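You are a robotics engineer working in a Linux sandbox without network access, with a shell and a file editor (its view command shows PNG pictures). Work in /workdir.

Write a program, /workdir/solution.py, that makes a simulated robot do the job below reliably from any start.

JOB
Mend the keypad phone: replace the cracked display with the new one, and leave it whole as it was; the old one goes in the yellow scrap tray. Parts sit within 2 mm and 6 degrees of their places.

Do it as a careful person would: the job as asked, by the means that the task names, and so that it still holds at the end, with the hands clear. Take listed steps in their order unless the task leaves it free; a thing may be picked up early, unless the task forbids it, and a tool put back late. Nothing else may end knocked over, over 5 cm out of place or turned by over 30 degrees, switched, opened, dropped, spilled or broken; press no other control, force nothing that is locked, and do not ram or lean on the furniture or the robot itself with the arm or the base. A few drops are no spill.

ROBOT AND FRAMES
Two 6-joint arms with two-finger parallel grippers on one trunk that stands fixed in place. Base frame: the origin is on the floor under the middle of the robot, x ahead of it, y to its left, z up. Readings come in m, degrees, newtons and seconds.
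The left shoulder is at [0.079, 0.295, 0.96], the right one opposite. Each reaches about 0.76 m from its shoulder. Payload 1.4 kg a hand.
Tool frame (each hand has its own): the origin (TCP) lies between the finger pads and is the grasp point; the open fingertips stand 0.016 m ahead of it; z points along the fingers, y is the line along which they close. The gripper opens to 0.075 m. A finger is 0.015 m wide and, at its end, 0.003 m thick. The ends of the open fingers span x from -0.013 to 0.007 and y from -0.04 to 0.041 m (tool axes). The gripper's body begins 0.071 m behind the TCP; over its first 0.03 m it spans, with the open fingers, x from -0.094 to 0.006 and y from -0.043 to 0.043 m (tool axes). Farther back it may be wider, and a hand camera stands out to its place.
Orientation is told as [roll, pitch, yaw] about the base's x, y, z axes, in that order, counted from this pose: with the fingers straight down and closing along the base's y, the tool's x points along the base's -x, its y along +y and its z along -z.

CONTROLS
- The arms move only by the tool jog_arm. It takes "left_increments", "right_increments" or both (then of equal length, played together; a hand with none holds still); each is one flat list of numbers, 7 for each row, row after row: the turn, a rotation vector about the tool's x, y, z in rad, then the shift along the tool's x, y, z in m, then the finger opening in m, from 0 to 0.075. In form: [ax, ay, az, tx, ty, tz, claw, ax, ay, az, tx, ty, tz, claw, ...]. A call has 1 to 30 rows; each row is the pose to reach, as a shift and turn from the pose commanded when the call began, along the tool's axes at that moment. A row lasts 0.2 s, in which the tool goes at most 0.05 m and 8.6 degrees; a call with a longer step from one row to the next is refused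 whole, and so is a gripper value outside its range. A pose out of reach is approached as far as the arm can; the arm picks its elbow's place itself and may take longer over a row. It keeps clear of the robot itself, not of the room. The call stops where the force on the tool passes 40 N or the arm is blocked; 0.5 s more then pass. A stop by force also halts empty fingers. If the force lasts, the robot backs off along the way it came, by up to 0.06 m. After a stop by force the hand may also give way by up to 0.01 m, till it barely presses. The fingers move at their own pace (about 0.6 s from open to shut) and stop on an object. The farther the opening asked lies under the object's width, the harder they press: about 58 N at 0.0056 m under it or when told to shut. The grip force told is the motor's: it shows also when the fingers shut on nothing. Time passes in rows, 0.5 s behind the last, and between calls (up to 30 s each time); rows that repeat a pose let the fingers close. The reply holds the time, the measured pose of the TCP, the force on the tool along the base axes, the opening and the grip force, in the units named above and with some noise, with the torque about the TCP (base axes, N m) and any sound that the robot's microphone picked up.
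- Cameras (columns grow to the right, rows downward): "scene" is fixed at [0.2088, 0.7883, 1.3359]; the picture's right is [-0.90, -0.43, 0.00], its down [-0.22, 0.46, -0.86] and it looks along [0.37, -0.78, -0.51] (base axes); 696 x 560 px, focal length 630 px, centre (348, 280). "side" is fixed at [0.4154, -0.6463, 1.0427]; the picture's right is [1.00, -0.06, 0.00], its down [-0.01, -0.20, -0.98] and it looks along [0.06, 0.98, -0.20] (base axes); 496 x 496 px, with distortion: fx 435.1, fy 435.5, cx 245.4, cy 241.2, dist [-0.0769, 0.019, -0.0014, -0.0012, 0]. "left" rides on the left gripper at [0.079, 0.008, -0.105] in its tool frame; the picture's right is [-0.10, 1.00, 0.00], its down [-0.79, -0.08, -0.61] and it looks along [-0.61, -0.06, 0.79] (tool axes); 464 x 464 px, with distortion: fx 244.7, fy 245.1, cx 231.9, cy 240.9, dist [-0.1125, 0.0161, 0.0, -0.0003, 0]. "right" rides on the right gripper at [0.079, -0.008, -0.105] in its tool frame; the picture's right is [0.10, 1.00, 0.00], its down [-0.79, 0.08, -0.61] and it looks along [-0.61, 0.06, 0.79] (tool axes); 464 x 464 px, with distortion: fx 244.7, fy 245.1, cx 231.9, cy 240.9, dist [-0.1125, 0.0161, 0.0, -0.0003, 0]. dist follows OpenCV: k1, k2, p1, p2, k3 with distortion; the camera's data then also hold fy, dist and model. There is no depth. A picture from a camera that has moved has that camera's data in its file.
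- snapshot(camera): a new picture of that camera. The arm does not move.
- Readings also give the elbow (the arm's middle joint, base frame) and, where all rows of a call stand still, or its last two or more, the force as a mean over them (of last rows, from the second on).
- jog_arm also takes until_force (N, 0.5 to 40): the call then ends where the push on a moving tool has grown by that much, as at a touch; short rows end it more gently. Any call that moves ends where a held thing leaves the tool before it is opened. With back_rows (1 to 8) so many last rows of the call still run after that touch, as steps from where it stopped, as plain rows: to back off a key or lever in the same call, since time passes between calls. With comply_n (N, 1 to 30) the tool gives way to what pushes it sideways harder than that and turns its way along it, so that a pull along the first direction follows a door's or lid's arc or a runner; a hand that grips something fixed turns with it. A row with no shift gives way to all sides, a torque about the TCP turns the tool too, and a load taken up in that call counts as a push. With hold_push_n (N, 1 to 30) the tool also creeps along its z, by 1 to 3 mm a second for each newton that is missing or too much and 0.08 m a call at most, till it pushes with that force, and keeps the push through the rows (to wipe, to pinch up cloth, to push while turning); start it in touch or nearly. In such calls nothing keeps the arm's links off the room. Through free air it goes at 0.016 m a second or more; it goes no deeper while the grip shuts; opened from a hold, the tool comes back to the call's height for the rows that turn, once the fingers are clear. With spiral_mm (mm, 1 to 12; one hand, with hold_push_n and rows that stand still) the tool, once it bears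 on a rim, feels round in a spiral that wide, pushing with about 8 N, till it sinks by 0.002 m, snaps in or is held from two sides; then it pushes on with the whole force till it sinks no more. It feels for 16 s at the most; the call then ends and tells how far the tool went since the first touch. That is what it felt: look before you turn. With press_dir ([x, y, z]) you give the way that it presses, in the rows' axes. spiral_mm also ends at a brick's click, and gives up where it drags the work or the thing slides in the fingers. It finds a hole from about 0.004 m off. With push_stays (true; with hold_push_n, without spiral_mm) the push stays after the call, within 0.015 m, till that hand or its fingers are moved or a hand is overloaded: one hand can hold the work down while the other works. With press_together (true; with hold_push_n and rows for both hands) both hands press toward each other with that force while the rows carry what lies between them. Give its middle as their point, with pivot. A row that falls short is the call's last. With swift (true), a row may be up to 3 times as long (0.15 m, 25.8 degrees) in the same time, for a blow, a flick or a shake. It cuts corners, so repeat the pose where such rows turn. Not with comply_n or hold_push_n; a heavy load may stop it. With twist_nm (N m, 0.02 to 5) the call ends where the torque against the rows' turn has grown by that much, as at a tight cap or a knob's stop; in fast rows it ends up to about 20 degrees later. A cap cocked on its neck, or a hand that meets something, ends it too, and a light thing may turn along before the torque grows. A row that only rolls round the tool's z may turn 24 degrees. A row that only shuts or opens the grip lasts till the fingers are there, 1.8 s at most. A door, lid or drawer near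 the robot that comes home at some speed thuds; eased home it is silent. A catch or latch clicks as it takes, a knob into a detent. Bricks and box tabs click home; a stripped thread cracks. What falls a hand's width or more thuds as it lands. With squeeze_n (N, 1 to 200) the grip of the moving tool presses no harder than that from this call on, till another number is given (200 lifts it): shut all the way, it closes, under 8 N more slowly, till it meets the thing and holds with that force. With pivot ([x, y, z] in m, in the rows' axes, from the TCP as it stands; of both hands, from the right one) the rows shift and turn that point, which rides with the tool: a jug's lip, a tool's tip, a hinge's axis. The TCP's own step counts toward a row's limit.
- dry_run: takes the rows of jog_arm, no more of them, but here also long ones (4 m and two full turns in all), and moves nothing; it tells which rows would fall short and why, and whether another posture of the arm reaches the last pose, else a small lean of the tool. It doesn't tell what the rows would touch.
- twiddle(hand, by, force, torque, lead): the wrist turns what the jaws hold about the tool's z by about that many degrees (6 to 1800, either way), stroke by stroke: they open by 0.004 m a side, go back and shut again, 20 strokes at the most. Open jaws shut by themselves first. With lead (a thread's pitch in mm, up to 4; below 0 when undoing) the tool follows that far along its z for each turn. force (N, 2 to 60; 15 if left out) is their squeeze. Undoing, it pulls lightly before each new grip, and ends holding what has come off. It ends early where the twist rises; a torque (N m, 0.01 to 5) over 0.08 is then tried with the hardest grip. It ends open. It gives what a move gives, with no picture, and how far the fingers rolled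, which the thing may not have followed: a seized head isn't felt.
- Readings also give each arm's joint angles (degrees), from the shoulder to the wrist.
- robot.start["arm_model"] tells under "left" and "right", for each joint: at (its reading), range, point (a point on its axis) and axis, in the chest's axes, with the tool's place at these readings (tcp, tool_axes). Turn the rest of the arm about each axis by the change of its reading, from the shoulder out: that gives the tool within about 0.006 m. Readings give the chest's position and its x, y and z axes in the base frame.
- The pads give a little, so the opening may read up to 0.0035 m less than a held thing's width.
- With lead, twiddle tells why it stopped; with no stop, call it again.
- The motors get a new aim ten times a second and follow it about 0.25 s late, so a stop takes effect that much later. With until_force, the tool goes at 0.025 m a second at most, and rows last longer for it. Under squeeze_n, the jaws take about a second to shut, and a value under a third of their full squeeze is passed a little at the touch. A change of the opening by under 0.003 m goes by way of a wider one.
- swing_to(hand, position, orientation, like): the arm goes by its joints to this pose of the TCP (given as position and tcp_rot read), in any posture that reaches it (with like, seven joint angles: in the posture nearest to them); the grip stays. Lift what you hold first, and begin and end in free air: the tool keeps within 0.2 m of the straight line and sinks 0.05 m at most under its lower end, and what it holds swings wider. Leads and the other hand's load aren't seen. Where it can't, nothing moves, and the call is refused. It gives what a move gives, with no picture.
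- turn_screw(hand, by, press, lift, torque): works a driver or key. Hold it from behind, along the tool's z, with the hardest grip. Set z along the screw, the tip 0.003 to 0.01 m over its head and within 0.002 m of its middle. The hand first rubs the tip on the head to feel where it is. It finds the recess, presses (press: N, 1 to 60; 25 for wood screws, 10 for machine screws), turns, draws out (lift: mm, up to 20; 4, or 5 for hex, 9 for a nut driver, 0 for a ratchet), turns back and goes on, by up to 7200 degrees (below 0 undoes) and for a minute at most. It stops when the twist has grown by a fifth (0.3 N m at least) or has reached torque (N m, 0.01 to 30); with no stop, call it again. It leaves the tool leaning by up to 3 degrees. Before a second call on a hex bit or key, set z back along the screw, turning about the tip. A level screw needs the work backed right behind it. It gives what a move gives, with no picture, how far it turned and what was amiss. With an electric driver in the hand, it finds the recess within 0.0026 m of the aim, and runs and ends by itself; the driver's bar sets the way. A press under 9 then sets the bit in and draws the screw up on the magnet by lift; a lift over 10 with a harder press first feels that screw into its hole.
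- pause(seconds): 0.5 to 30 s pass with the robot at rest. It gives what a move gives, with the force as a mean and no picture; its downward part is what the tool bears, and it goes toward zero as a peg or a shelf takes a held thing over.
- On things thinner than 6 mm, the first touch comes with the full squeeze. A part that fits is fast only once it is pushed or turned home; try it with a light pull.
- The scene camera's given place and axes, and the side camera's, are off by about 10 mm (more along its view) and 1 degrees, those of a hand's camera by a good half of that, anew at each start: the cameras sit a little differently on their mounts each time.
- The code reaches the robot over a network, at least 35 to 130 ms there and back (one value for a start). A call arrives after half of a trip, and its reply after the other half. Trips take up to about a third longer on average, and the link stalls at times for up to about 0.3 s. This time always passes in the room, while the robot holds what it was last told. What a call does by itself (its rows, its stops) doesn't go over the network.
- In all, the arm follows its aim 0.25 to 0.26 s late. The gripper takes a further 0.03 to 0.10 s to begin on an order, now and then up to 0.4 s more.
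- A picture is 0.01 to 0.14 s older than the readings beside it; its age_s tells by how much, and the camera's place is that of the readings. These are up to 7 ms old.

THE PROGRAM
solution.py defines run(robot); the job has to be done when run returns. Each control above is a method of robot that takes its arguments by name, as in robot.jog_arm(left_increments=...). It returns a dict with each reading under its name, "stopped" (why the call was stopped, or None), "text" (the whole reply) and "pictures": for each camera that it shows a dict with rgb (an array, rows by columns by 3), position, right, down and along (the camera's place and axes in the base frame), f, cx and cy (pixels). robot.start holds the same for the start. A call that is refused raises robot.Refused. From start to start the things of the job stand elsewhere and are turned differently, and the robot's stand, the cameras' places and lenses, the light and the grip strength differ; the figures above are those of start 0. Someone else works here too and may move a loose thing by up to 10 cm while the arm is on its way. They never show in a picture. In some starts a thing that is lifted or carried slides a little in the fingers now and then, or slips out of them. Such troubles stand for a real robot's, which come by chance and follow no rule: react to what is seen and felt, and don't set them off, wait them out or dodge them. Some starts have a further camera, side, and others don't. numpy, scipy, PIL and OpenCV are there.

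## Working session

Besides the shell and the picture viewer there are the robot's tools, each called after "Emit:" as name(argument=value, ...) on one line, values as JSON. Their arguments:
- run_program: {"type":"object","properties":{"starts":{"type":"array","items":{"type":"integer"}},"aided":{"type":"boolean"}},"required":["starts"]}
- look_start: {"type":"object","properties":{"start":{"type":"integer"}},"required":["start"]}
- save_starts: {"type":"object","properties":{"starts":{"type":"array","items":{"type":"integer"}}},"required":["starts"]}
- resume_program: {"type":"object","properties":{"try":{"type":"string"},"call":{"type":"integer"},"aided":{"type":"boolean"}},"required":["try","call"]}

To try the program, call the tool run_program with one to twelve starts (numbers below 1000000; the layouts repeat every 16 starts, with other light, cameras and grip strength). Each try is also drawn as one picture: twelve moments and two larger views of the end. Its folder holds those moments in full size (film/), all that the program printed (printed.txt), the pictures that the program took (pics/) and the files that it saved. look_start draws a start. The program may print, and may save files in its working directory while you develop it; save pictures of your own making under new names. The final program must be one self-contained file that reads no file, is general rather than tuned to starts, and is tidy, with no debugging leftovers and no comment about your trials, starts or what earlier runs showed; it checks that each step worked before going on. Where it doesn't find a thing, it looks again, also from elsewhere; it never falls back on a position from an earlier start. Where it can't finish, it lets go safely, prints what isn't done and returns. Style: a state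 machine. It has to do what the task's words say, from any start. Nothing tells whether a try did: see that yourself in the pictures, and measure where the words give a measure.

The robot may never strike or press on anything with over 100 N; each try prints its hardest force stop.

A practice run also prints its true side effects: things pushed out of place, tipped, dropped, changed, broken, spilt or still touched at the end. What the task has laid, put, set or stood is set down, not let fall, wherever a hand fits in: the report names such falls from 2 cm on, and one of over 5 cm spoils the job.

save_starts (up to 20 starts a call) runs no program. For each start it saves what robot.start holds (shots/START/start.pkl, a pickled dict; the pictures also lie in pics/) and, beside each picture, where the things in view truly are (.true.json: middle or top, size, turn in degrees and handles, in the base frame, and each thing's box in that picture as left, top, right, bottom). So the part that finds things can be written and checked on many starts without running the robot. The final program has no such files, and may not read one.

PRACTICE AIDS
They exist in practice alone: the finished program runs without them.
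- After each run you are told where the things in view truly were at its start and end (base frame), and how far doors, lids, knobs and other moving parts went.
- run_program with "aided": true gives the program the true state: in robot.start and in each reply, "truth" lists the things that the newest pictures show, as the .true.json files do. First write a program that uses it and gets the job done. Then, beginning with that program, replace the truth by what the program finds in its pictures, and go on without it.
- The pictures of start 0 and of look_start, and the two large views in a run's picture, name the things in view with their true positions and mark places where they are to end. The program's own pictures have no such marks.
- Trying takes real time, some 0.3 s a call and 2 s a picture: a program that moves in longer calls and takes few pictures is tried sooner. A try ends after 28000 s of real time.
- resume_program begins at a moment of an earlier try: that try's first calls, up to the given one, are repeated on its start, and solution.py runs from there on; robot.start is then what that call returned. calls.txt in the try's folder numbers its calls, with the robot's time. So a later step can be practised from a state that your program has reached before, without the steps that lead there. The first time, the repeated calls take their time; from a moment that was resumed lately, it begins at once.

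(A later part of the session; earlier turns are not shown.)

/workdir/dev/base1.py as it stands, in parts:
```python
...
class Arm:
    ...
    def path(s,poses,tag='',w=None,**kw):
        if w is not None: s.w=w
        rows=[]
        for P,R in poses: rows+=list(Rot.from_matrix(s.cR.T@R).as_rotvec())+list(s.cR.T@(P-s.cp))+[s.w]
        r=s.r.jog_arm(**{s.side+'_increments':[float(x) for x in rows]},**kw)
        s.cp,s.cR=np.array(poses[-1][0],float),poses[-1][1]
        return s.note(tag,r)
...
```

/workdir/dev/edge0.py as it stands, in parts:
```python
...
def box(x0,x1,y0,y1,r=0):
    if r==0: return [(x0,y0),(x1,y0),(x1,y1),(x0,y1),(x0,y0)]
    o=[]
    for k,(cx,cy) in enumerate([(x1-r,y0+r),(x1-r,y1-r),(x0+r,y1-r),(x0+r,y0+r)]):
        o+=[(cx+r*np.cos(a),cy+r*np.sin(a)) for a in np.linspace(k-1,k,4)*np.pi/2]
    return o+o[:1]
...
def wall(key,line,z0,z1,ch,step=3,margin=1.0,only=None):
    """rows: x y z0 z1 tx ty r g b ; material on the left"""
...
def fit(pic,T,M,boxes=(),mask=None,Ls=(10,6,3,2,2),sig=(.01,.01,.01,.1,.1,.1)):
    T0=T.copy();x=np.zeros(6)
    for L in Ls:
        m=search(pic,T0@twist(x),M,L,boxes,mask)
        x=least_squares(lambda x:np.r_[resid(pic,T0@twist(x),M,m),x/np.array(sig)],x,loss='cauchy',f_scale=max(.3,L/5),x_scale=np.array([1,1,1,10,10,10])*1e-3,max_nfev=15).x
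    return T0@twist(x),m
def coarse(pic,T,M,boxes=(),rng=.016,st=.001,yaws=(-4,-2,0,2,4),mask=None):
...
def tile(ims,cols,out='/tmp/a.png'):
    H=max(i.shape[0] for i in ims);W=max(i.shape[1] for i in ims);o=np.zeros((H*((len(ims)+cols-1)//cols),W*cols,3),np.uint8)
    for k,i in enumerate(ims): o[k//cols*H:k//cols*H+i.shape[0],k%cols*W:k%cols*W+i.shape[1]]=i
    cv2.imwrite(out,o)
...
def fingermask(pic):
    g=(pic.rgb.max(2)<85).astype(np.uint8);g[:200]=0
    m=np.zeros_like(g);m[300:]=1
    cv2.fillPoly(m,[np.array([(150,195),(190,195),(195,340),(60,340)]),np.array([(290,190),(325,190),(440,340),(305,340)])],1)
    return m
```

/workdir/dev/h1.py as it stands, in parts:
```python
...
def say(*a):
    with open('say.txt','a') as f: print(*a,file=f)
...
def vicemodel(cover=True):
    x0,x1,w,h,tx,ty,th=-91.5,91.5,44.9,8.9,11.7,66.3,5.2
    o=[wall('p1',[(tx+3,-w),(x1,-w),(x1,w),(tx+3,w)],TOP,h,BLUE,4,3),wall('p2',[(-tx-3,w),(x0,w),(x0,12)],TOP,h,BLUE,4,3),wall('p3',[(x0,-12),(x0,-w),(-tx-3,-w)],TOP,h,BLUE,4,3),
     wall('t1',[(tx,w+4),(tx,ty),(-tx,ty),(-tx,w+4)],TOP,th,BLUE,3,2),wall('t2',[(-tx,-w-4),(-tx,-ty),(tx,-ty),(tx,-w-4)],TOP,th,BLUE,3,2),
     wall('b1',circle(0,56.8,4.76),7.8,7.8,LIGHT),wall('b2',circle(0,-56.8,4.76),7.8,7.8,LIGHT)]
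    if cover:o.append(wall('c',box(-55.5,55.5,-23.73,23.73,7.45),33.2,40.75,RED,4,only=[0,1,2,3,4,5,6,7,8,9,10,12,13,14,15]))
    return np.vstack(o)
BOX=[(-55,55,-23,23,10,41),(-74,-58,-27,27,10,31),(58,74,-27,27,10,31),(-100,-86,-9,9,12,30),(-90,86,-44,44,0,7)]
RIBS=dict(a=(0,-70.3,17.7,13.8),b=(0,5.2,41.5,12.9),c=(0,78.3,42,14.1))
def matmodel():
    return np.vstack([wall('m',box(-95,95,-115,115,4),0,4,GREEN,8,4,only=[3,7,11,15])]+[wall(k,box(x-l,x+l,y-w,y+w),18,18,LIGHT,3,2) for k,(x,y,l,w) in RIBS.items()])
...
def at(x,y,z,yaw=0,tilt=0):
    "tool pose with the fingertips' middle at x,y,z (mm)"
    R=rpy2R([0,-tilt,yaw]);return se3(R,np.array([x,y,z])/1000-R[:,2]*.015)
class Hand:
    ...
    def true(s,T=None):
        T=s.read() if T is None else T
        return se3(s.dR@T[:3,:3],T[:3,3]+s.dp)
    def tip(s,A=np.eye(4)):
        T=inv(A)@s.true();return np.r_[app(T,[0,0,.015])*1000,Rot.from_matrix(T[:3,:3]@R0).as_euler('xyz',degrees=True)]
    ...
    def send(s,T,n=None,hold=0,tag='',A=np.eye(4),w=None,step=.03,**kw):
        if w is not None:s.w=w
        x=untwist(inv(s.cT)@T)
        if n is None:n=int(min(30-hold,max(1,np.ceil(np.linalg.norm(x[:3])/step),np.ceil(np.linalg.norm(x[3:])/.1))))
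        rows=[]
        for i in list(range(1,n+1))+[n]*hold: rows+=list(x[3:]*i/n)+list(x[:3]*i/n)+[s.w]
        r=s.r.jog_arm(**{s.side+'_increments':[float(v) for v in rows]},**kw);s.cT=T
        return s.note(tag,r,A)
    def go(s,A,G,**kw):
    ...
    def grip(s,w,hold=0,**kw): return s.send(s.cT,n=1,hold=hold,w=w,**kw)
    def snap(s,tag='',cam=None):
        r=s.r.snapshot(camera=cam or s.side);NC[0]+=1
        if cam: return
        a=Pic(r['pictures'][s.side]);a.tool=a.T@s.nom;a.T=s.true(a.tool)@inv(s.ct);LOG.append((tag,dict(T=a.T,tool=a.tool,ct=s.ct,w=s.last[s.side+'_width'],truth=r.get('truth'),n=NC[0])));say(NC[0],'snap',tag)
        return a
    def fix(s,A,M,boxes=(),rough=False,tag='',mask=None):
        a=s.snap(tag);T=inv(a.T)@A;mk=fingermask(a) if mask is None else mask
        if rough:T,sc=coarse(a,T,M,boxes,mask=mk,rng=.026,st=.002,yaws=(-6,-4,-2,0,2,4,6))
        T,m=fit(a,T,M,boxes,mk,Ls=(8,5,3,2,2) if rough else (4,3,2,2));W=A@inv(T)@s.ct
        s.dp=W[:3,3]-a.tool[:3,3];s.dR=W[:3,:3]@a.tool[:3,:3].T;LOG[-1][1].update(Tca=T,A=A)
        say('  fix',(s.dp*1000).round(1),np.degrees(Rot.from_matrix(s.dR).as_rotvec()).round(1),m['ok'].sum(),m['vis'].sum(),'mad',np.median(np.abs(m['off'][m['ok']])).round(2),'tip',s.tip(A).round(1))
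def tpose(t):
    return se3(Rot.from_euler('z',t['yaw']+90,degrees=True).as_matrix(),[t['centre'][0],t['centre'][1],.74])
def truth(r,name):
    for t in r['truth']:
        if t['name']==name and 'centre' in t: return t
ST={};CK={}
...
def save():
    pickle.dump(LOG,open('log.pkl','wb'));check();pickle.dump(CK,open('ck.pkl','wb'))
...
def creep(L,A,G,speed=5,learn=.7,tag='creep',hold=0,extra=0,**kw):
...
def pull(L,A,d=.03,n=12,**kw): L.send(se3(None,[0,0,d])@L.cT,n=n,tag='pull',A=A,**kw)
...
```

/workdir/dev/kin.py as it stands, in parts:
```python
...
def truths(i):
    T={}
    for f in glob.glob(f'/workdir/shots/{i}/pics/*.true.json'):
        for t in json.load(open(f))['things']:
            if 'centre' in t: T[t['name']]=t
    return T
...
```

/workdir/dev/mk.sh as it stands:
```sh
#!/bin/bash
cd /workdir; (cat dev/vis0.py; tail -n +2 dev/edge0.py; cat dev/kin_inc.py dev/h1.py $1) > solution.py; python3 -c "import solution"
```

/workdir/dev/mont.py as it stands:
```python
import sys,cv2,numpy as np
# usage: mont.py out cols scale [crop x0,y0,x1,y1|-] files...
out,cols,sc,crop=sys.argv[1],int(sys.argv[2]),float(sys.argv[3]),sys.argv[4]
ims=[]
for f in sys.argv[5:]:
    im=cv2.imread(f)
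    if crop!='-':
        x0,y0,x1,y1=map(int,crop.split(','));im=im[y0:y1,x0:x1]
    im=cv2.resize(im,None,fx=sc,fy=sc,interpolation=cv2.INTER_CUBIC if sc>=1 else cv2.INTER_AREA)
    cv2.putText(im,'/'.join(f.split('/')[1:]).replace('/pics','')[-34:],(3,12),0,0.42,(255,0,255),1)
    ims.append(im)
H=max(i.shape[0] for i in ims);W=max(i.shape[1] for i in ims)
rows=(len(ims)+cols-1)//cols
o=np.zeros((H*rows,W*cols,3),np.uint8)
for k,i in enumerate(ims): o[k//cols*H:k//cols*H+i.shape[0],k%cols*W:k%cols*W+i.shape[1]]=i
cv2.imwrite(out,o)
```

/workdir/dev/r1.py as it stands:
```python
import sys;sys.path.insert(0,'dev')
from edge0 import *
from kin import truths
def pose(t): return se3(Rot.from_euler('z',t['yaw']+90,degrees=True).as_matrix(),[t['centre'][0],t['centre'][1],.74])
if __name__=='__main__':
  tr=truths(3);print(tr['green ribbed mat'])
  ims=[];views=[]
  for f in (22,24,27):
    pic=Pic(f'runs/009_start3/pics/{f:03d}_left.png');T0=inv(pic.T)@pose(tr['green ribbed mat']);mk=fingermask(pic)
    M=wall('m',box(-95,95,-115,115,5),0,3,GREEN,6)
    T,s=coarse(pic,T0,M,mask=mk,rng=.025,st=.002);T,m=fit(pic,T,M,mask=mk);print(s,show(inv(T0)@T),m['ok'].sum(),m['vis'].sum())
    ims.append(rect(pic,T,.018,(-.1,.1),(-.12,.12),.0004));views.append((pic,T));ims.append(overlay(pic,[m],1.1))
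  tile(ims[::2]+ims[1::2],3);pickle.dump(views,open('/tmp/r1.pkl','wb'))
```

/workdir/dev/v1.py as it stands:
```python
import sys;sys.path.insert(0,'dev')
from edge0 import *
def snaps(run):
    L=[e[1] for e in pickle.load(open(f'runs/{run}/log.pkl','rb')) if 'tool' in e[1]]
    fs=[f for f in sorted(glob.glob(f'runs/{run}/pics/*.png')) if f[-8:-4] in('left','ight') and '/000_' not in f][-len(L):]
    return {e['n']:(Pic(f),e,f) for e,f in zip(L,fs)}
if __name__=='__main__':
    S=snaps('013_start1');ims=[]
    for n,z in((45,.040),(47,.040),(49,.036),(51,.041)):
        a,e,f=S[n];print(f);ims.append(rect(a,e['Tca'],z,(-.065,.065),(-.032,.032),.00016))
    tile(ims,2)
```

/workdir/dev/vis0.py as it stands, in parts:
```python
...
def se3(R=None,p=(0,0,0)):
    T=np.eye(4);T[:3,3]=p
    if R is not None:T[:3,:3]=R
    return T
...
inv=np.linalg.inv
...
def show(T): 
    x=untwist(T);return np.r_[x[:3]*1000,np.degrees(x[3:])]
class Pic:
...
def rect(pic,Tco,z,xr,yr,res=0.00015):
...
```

View /tmp/a.png

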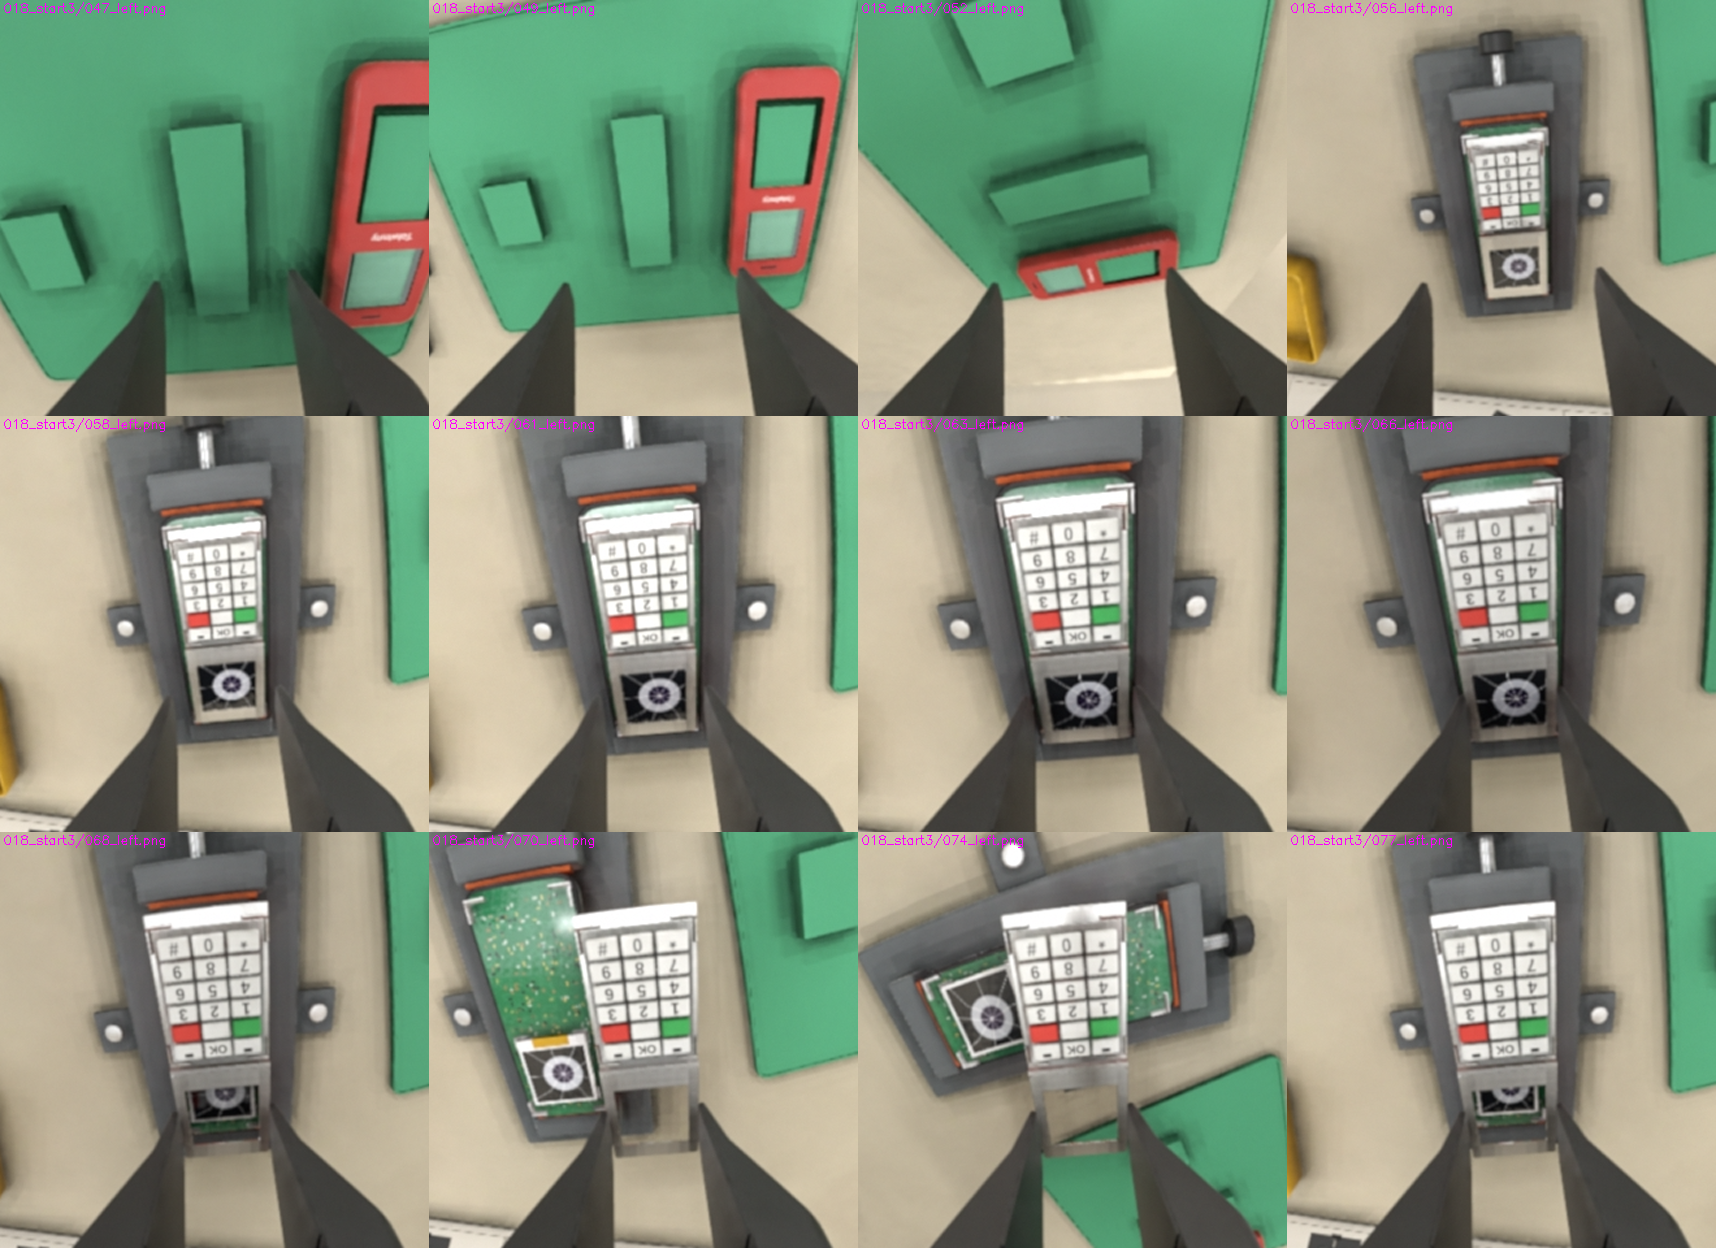

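```bash
cd /workdir; cat >> dev/h1.py <<'E'
LAG=np.array([.22,.6,.35,.4,.35,.35])
def heard(L): return ' '.join(l[6:] for l in L.last['text'].split('\n') if l.startswith('heard'))
def take(L,A,x,y,z,w,M,boxes,width,tilt=0,sq=30):
    for k in range(3):
        L.go(A,at(x,y,z+34,tilt=tilt),w=w,tag='hover');L.fix(A,M,boxes)
        creep(L,A,at(x,y,z+14,tilt=tilt),speed=10,learn=0);L.fix(A,M,boxes)
        creep(L,A,at(x,y,z,tilt=tilt),learn=0)
        for i in range(3):
            dz=L.tip(A)[2]-z
            if abs(dz)<1.1:break
            L.send(se3(None,[0,0,-dz/1000-(0 if dz>0 else -.005)])@L.cT,n=3,tag='nudge',A=A)
        L.grip(.02,2,squeeze_n=sq,tag='grip',A=A)
        if abs(L.last['left_width']*1000-width)<2:break
        L.grip(w)
    L.fix(A,M,boxes);G=inv(A)@L.true();pull(L,A,.04);return G
def trial(L,V,G,off,M):
    T=se3(None,np.array(off+(0,))/1000)@G;up=lambda h:se3(None,[0,0,h/1000])@T;g=lambda:(show(inv(G)@inv(V)@L.true())*[-1,1,-1,-1,1,-1]).round(1)
    L.go(V,up(24),tag='hover');creep(L,V,up(5),learn=0,speed=7);L.fix(V,M,BOX);o=['TRIAL',off,'above',g()]
    for d,n in((.008,6),(.007,4),(.008,4)):
        L.send(se3(None,[0,0,-d])@L.cT,n=n,tag='push',A=V);o+=['|',g()[:3],L.last['left_wrist_force'][2],heard(L)]
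    L.fix(V,M,BOX);o+=['seen',g()]
    pull(L,V,.055,14);say(*o,'pull:',heard(L),L.last['left_width'])
E
cat > dev/e8.py <<'E'
def run(robot):
    L=Hand(robot,'left');V=tpose(truth(robot.start,'red front cover'));Mt=tpose(truth(robot.start,'green ribbed mat'));ST.update(L=L,V=V,Mt=Mt);VM=vicemodel(False)
    OFF=[(0,0),(1.5,0),(-1.5,0),(0,1.5),(3,0),(0,-3)]
    try:
        L.go(V,at(0,0,110),w=.066,tag='hover');L.fix(V,vicemodel(),BOX,True)
        G=take(L,V,0,0,36,.064,VM,BOX,47.3);say('TRIAL cover',show(G))
        for o in OFF[:4]:trial(L,V,G,o,VM)
        L.go(V,at(0,0,95),tag='up')
        x,y,_,_=RIBS['c']
        L.go(Mt,at(x-20,y-40,100),tag='mat');L.fix(Mt,matmodel(),(),True)
        L.go(Mt,at(x,y,35),tag='low');creep(L,Mt,at(x,y,13),learn=0,speed=8)
        L.grip(.064,1,tag='open',A=Mt);L.go(Mt,at(x,y,90),tag='up')
        L.go(V,at(0,0,100),tag='hover');L.fix(V,VM,BOX,True)
        G=take(L,V,16,0,36.5,.052,VM,BOX,39.3);say('TRIAL frame',show(G))
        for o in OFF:trial(L,V,G,o,VM)
        L.go(V,at(18,0,95),tag='up');L.snap('held')
        x,y,_,_=RIBS['b']
        L.go(Mt,at(x+22,y,80),tag='mat');L.fix(Mt,matmodel(),(),True)
        L.go(Mt,at(x+22,y,40),tag='low');creep(L,Mt,at(x+22,y,18),learn=0,speed=8);L.snap('down')
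        L.grip(.056,1,tag='open',A=Mt);L.snap('open')
        L.go(Mt,at(x+22,y,70),tag='up',w=.075);L.fix(Mt,matmodel())
        L.go(Mt,at(x,y+5,70,yaw=80,tilt=25),tag='side');L.fix(Mt,matmodel(),(),True)
        L.go(Mt,at(x,y,100),tag='up')
        L.go(V,at(0,0,100),tag='hover');L.fix(V,VM,BOX,True)
        G=take(L,V,26,0,36,.044,VM,BOX,33.3,sq=25);say('TRIAL display',show(G));L.fix(V,VM,BOX)
        L.go(V,at(40,45,62),tag='aside');L.fix(V,VM,BOX)
        L.go(V,at(-10,0,85),tag='up')
        L.go(V,at(0,50,65,yaw=80),tag='side');L.fix(V,VM,BOX,True)
        L.go(V,at(20,0,80),tag='up');L.fix(V,VM,BOX,True)
        for o in OFF:trial(L,V,G,o,VM)
    finally: save()
E
dev/mk.sh dev/e8.py
```

```text
(no output)
```

Emit:
run_program(starts=[3], aided=true)

```text
start 3: the program ran to its end; ended at 302 s after 187 calls; force stops 0; side effects: kp cracked is still touched; picture: runs/019_start3/film.png
truly, at the start (base frame, m): rubber keypad middle [0.418, 0.2, 0.78], turned -90.0 degrees; new display middle [0.35, -0.022, 0.756], turned -69.0 degrees; steel display frame middle [0.44, 0.2, 0.777], turned -90.0 degrees; red front cover middle [0.44, 0.2, 0.777], turned -90.0 degrees; cracked display middle [0.466, 0.2, 0.777], turned -90.0 degrees; yellow scrap tray top [0.492, -0.028, 0.744], turned -109.0 degrees; green spares mat middle [0.35, -0.022, 0.747], turned -69.0 degrees; green ribbed mat middle [0.383, 0.407, 0.749], turned -78.0 degrees; yellow scrap tray middle [0.492, -0.028, 0.754], turned -109.0 degrees
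truly, at the end (base frame, m): rubber keypad middle [0.366, 0.406, 0.759], turned -78.0 degrees; new display middle [0.35, -0.022, 0.756], turned -69.0 degrees; steel display frame middle [0.388, 0.411, 0.756], turned -78.0 degrees; red front cover middle [0.367, 0.483, 0.755], turned -78.0 degrees; cracked display middle [0.46, 0.197, 0.799], turned -90.0 degrees; yellow scrap tray top [0.492, -0.028, 0.744], turned -109.0 degrees; yellow scrap tray middle [0.492, -0.028, 0.754], turned -109.0 degrees; green spares mat middle [0.35, -0.022, 0.747], turned -69.0 degrees; green ribbed mat middle [0.383, 0.407, 0.749], turned -78.0 degrees; keypad phone leaflet middle [0.74, 0.122, 0.873], turned -105.0 degrees
```

```bash
cd /workdir; grep "TRIAL\|grip\|nudge" runs/019_start3/say.txt | cut -c1-270; grep -c . runs/019_start3/say.txt
```

```text
8 grip t 13.5 tip [-1.  -0.1 33.1 -0.1  0.3 -0.1] lag [ 1.3 -0.6  2.4] F [-0.5, 0.4, 0.5] w 0.0478 26.8  []
TRIAL cover [  -0.74   -0.07   48.05   -0.05 -179.69   -0.27]
TRIAL (0, 0) above [-0.1  1.   5.7  0.2 -0.6  0. ] | [-0.   1.5  1.2] 2.9  | [-0.   1.   0.3] 6.1  | [0.2 1.7 0. ] 10.2  seen [-0.2  0.7  0.2 -0.  -0.3  0. ] pull:  0.0475
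TRIAL (1.5, 0) above [ 3.1  0.   4.7 -0.1 -0.1 -0. ] | [0.3 0.4 0.1] 3.7  | [ 0.4  0.3 -0.6] 6.7  | [ 0.2 -0.2 -1.1] 9.5  seen [-0.2  0.  -0.   0.   0.2 -0. ] pull:  0.0474
TRIAL (-1.5, 0) above [-0.1  0.6  2.9 -0.1 -0.3  0.1] | [0.3 0.7 0.6] 3.8  | [ 0.4  0.6 -0.4] 6.4  | [ 0.4  0.3 -0.6] 10.1  snap seen [-0.3  0.7 -0.1 -0.3 -0.4  0. ] pull:  0.0474
TRIAL (0, 1.5) above [ 0.4  1.6  4.6  0.6 -0.1 -0. ] | [0.7 1.4 4. ] 5.5  | [0.6 0.5 0.5] 5.8  pop | [0.7 0.4 0. ] 9.8  seen [ 0.5  0.6  0.6 -0.2  0.   0.1] pull:  snap 0.0474
57 grip t 92.8 tip [15.2 -0.7 35.  -0.2 -0.1  0. ] lag [ 1.3 -1.1  4. ] F [-0.6, 0.6, 1.3] w 0.0394 26.2  []
TRIAL frame [ 15.43  -0.02  50.03  -0.27 179.96  -0.16]
TRIAL (0, 0) above [ 0.5 -0.9  5.7 -0.3 -0.2 -0.1] | [-0.  -0.7  1.7] 3.5  | [ 0.1 -0.8 -0.5] 7.7  snap | [ 0.2 -0.4 -0.9] 9.5  seen [-0.2 -0.3 -0.1  0.2 -0.2 -0.2] pull:  pop 0.0394
TRIAL (1.5, 0) above [ 1.9 -0.9  4.9 -0.3 -0.4 -0.1] | [ 0.4 -0.7  1.7] 3.1  | [ 0.5 -0.7  1.3] 6.4  | [ 0.3 -0.5  1. ] 10.0  seen [ 0.1 -0.5  1.5  0.1  0.  -0.1] pull:  0.0394
TRIAL (-1.5, 0) above [-2.4 -0.6  3.6 -0.1  0.   0. ] | [-2.  -0.4  1. ] 3.2  | [-1.9 -0.1 -0. ] 6.5  | [-1.9 -0.6 -0.2] 8.4  seen [-2.2 -0.4  0.5 -0.1 -0.   0. ] pull:  0.0394
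TRIAL (0, 1.5) above [-0.5  0.9  4.5  0.1 -0.2 -0.3] | [0.4 0.7 0.2] 2.3  | [ 0.5  0.4 -0.2] 6.6  | [ 0.5  0.8 -0.8] 9.3  snap seen [ 0.1  0.1  0.1 -0.2 -0.3 -0.3] pull:  pop 0.0394
TRIAL (3, 0) above [ 3.5  0.5  5.  -0.  -0.3  0.1] | [3.6 0.3 3.5] 4.1  | [3.6 0.4 3.2] 6.5  | [3.6 0.5 2.4] 8.9  seen [ 3.5  0.6  3.1 -0.  -0.4  0.1] pull:  0.0394
TRIAL (0, -3) above [ 0.1 -2.7  5.2 -0.1 -0.5  0.1] | [ 0.4 -2.4  4.2] 5.4  | [ 0.4 -2.7  3.4] 6.0  | [ 0.5 -2.6  2.3] 10.1  seen [ 0.5 -2.5  3.  -0.  -0.5  0.1] pull:  0.0394
129 grip t 207.8 tip [25.9 -0.2 35.2  0.2 -0.1 -0.2] lag [ 2.  -0.7  4.8] F [0.9, 0.1, 2.1] w 0.0329 26.3  []
TRIAL display [ 25.54  -0.07  50.24   0.4  179.94   0.18]
TRIAL (0, 0) above [ 0.4 -0.8  6.8  0.1 -0.1  0. ] | [ 0.2 -0.6  0.7] 2.4  | [ 0.2 -0.7 -0.3] 5.1  snap | [ 0.3 -0.4 -0.6] 8.9  seen [ 0.2 -0.   0.1  0.4 -0.   0. ] pull:  pop 0.0329
TRIAL (1.5, 0) above [ 1.8 -1.4  4.7 -0.4 -0.3 -0.3] | [ 0.5 -1.4  1.6] 4.7  | [ 0.5 -1.3  1.2] 6.4  | [ 0.1 -0.5 -0.7] 8.6  snap seen [-0.2  0.2 -0.   0.   0.  -0.3] pull:  pop 0.0329
TRIAL (-1.5, 0) above [-1.4 -0.2  3.6  0.   0.1  0.1] | [-0.8  0.1  0.6] 2.9  | [-0.2  0.3 -0.6] 5.9  snap | [-0.2  0.2 -1. ] 9.3  seen [-0.3  0.1  0.2  0.1 -0.4  0.1] pull:  pop 0.0329
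TRIAL (0, 1.5) above [ 0.3 -0.9  5.2 -0.1 -0.3 -0.2] | [-0.1 -0.3  0.1] 3.9  snap | [-0.1  0.  -0.3] 5.3  | [-0.   0.1 -0.6] 8.9  seen [-0.1  0.1  0.2 -0.1 -0.2 -0.3] pull:  pop 0.0329
TRIAL (3, 0) above [ 2.6  0.1  4.   0.  -0.2  0.1] | [ 3.3 -0.6  1.4] 5.3  | [ 3.6 -0.2  1.2] 6.7  | [4.1 0.2 0.1] 9.2  seen [ 4.  -0.1  0.9 -0.1 -0.3  0. ] pull:  0.0329
TRIAL (0, -3) above [ 0.1 -2.7  3.8  0.1 -0.3  0.1] | [ 0.3 -2.7  1.7] 3.1  | [ 0.3 -2.9  1.3] 6.1  | [ 0.5 -3.4  1. ] 8.5  seen [-0.1 -3.3  1.9 -0.1 -0.2 -0. ] pull:  0.0329
283
```

```bash
cd /workdir; grep -v "[0-9] snap\|err\|fix" runs/019_start3/say.txt | sed -n '5,38p' | cut -c1-150; python3 - <<'E'
import sys;sys.path.insert(0,'dev')
from v1 import *
S=snaps('019_start3');print([(n,v[2][-12:-9]) for n,v in S.items()])
E
```

```text
7 creep t 11.7 tip [ 0.2 -1.2 36.5 -0.4 -0.2 -0.3] lag [ 2.3 -1.6  5.8] F [0.3, 0.9, 1.1] w 0.0639 0.1  []
8 grip t 13.5 tip [-1.  -0.1 33.1 -0.1  0.3 -0.1] lag [ 1.3 -0.6  2.4] F [-0.5, 0.4, 0.5] w 0.0478 26.8  []
10 pull t 16.6 tip [-0.2 -0.5 67.9  0.2  0.4 -0. ] lag [ 1.9 -1.1 -2.7] F [-0.3, 0.9, -0.1] w 0.0475 25.3  ['heard: pop']
TRIAL cover [  -0.74   -0.07   48.05   -0.05 -179.69   -0.27]
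11 hover t 17.4 tip [-2.2  0.5 61.6  0.2  0.2 -0. ] lag [ 0.4 -0.6  1.9] F [3.2, -1.1, -0.2] w 0.0475 26.1  []
12 creep t 21.2 tip [-0.6 -0.2 38.1  0.3  0.  -0.1] lag [ 2.3 -0.7  5.4] F [-0.3, -0.4, 2.0] w 0.0475 25.4  []
14 push t 23.2 tip [-0.7  1.4 34.3  0.3 -0.3  0. ] lag [ 2.4 -0.2  8.9] F [-1.1, 0.4, 2.9] w 0.0475 25.9  []
15 push t 24.5 tip [-0.7  0.9 33.4  0.2 -0.3  0. ] lag [ 2.4 -0.7 15. ] F [0.4, -0.3, 6.1] w 0.0475 25.9  []
16 push t 25.9 tip [-0.5  1.6 33.1  0.2 -0.3  0.1] lag [ 2.6  0.  22.7] F [0.8, 0.6, 10.2] w 0.0475 26.0  []
18 pull t 29.7 tip [-7.8  1.  57.9  0.7  1.9 -0.1] lag [-3.8  0.2 -7.6] F [0.6, -0.9, -1.8] w 0.0475 25.8  []
TRIAL (0, 0) above [-0.1  1.   5.7  0.2 -0.6  0. ] | [-0.   1.5  1.2] 2.9  | [-0.   1.   0.3] 6.1  | [0.2 1.7 0. ] 10.2  seen [-0.2  0.7  0.2 -0.  -0.
19 hover t 30.5 tip [ 2.4  0.5 60.4  0.1  0.1  0.1] lag [-5.4 -0.1 -6.1] F [-3.6, 0.0, -1.6] w 0.0475 25.8  []
20 creep t 34.3 tip [ 1.6 -0.3 38.7 -0.  -0.1 -0.1] lag [ 3.  -0.7  6. ] F [0.7, 0.7, 0.8] w 0.0475 25.8  []
22 push t 36.3 tip [-0.6  0.4 33.2  0.2  0.7 -0. ] lag [ 0.2 -0.3  9.5] F [-0.6, 0.8, 3.7] w 0.0475 26.0  []
23 push t 37.7 tip [-0.5  0.3 32.5  0.1  0.6 -0.1] lag [ 0.3 -0.4 15.8] F [-1.3, 1.2, 6.7] w 0.0475 25.6  []
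24 push t 39.3 tip [-0.7 -0.2 32.   0.2  0.7 -0.1] lag [ 0.1 -0.9 23.3] F [-5.4, 1.2, 9.5] w 0.0475 32.1  []
26 pull t 42.8 tip [-5.5  1.2 58.   0.6  2.   0.1] lag [-3.9  0.2 -6.7] F [-1.1, 0.5, -1.6] w 0.0474 31.7  []
TRIAL (1.5, 0) above [ 3.1  0.   4.7 -0.1 -0.1 -0. ] | [0.3 0.4 0.1] 3.7  | [ 0.4  0.3 -0.6] 6.7  | [ 0.2 -0.2 -1.1] 9.5  seen [-0.2  0.  -0.   0.   0
27 hover t 43.6 tip [ 5.3 -1.1 70.7 -0.  -1.7 -0.1] lag [-0.1  0.5 -2.8] F [6.5, -1.1, -0.9] w 0.0474 31.3  []
28 creep t 48.6 tip [-1.5  0.5 36.6  0.2 -0.   0.1] lag [3.  0.  3.8] F [0.4, -0.8, 1.8] w 0.0474 32.1  []
30 push t 50.5 tip [-0.5  0.6 33.7  0.1  0.1  0.1] lag [3.3 0.1 9.5] F [0.3, -0.5, 3.8] w 0.0474 32.1  []
31 push t 51.9 tip [-0.4  0.5 32.7  0.1  0.1 -0. ] lag [ 3.4  0.  15.5] F [-1.3, 0.5, 6.4] w 0.0474 31.6  []
32 push t 53.3 tip [-0.4  0.2 32.5 -0.   0.1 -0. ] lag [ 3.4 -0.3 23.3] F [0.9, 0.5, 10.1] w 0.0474 31.6  ['heard: snap']
34 pull t 56.9 tip [-8.1  2.  56.3  0.4  1.7 -0.1] lag [-3.3  1.  -8.3] F [0.9, 0.4, -1.1] w 0.0474 31.9  []
TRIAL (-1.5, 0) above [-0.1  0.6  2.9 -0.1 -0.3  0.1] | [0.3 0.7 0.6] 3.8  | [ 0.4  0.6 -0.4] 6.4  | [ 0.4  0.3 -0.6] 10.1  snap seen [-0.3  0.7 -0.1 
35 hover t 57.7 tip [ 2.4  2.3 61.2  0.4 -0.   0.1] lag [-3.5 -0.  -5.8] F [-0.1, -0.1, -0.7] w 0.0474 32.0  []
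36 creep t 61.5 tip [-0.6  1.9 38.3  0.3  0.2 -0.1] lag [ 2.3 -0.1  5.6] F [-0.2, 0.7, 1.8] w 0.0474 31.6  []
38 push t 63.5 tip [-0.1  1.5 37.1  0.8  0.1 -0.1] lag [ 2.6 -0.3 13. ] F [1.0, 0.4, 5.5] w 0.0474 31.6  []
39 push t 64.9 tip [-0.2  0.6 33.6  0.4  0.2  0. ] lag [ 2.5 -1.1 16.5] F [-0.1, 0.0, 5.8] w 0.0474 31.8  ['heard: pop']
40 push t 66.2 tip [-0.1  0.5 33.1  0.4  0.2  0. ] lag [ 2.6 -1.2 24. ] F [-1.0, 0.1, 9.8] w 0.0474 32.1  []
42 pull t 69.8 tip [-7.5  2.1 56.9  0.3  2.1  0. ] lag [-4.1  0.3 -7.8] F [0.0, 0.1, -1.8] w 0.0474 31.7  ['heard: snap']
TRIAL (0, 1.5) above [ 0.4  1.6  4.6  0.6 -0.1 -0. ] | [0.7 1.4 4. ] 5.5  | [0.6 0.5 0.5] 5.8  pop | [0.7 0.4 0. ] 9.8  seen [ 0.5  0.6  0.6 -0.2  0. 
43 up t 70.8 tip [  5.8  -0.2 107.9   0.   -2.   -0.1] lag [-1.5  1.5 -7. ] F [-1.5, 0.6, -1.3] w 0.0474 32.1  []
44 mat t 73.2 tip [-19.5  37.6 101.5   0.3  -0.3  -0.2] lag [ 1.2 -3.2 -1.7] F [-2.4, -0.8, -0.5] w 0.0474 32.1  []
[(2, '002'), (4, '005'), (6, '007'), (9, '011'), (13, '016'), (17, '021'), (21, '026'), (25, '031'), (29, '037'), (33, '041'), (37, '046'), (41, '051'), (45, '056'), (51, '064'), (53, '066'), (55, '069'), (58, '073'), (62, '078'), (66, '082'), (70, '087'), (74, '092'), (78, '097'), (82, '102'), (86, '107'), (90, '112'), (94, '117'), (98, '121'), (102, '126'), (106, '131'), (109, '134'), (111, '136'), (114, '140'), (116, '142'), (118, '144'), (120, '146'), (123, '150'), (125, '152'), (127, '154'), (130, '158'), (132, '160'), (134, '162'), (137, '165'), (139, '168'), (142, '171'), (146, '175'), (150, '180'), (154, '184'), (158, '189'), (162, '193'), (166, '198'), (170, '202'), (174, '207'), (178, '211'), (182, '216'), (186, '220')]
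```

```bash
cd /workdir; python3 dev/mont.py /tmp/a.png 4 1.3 70,0,400,320 runs/019_start3/pics/{136,140,142,144,150,158,160,162,165,168,171,175}_left.png
```

```text
(no output)
```

View /tmp/a.png

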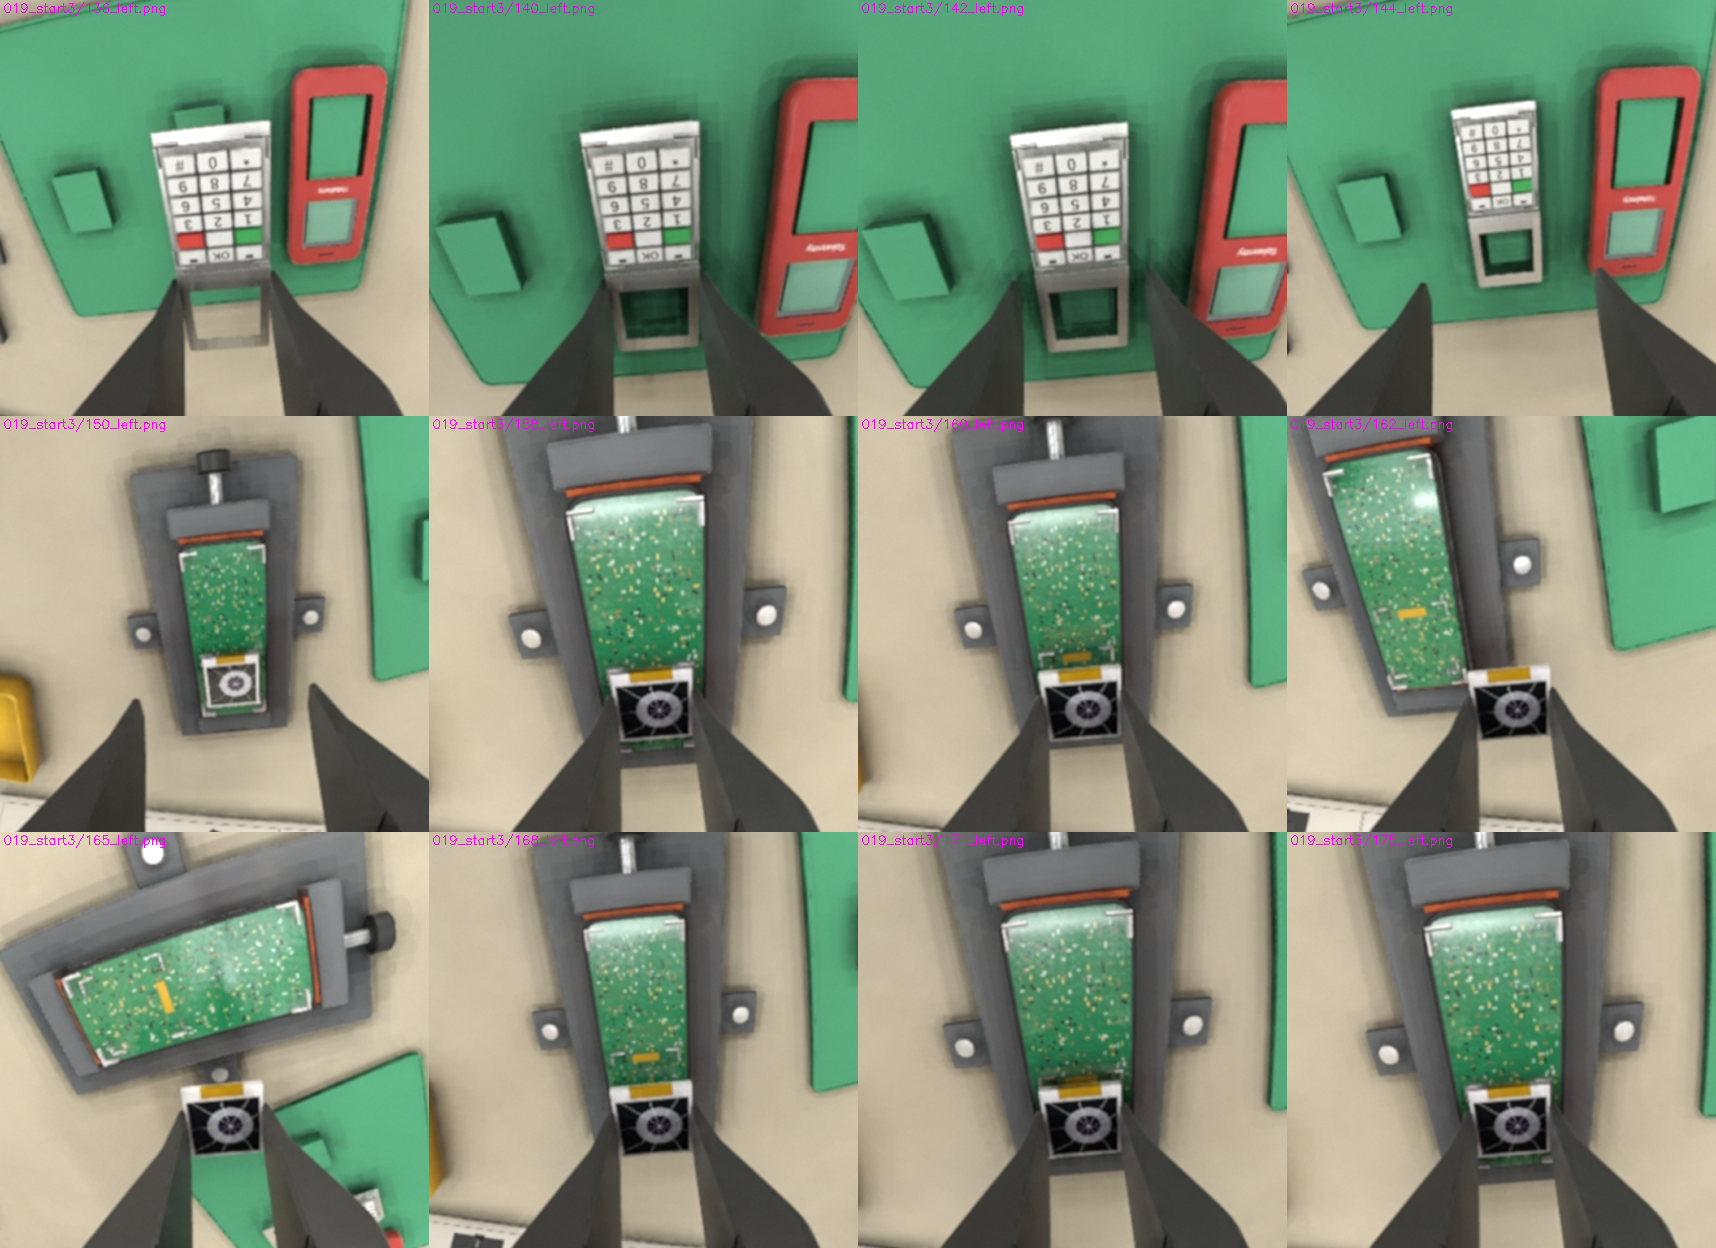

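```bash
cd /workdir; cat > /tmp/k.py <<'E'
import sys;sys.path.insert(0,'dev')
from v1 import *
S=snaps('019_start3');S2=snaps('012_start1');ims=[]
for s,n,z in((S,139,.035),(S,139,.030),(S,125,.039),(S,127,.039),(S2,10,.041),(S,55,.043)):
    a,e,f=s[n];print(f);ims.append(rect(a,e['Tca'],z,(-.080,.080),(-.032,.032),.0002))
tile(ims,2)
E
python3 /tmp/k.py
```

```text
runs/019_start3/pics/168_left.png
runs/019_start3/pics/168_left.png
runs/019_start3/pics/152_left.png
runs/019_start3/pics/154_left.png
runs/012_start1/pics/011_left.png
runs/019_start3/pics/069_left.png
```

View /tmp/a.png

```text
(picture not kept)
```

```bash
cd /workdir; cat > /tmp/k2.py <<'E'
import sys;sys.path.insert(0,'dev')
from r1 import *
ims=[];views=[]
for run,st,f in(('009_start3',3,30),('009_start3',3,33),('009_start3',3,35)):
    tr=truths(st);pic=Pic(f'runs/{run}/pics/{f:03d}_left.png');T0=inv(pic.T)@pose(tr['green spares mat']);mk=fingermask(pic)
    M=wall('m',box(-45,45,-45,45,4),0,3,GREEN,4)
    T,s=coarse(pic,T0,M,mask=mk,rng=.025,st=.002);T,m=fit(pic,T,M,mask=mk);print(s,show(inv(T0)@T),m['ok'].sum(),m['vis'].sum())
    ims.append(rect(pic,T,.018,(-.05,.05),(-.05,.05),.0002))
for f in (13,16,18):
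    pic=Pic(f'runs/009_start3/pics/{f:03d}_left.png');ims.append(pic.raw.astype(np.uint8)[:,:,::-1])
tile(ims,3,'/tmp/b.png')
E
python3 /tmp/k2.py
```

```text
7.587155110408497 [ 6.37  3.91 -0.89  1.62  1.71  3.99] 94 96
6.847605087360626 [ 6.72  4.22 -1.67  1.52  1.69  3.98] 85 85
7.356161052354899 [ 6.63  3.04 -1.77  1.6   1.81  3.52] 68 69
```

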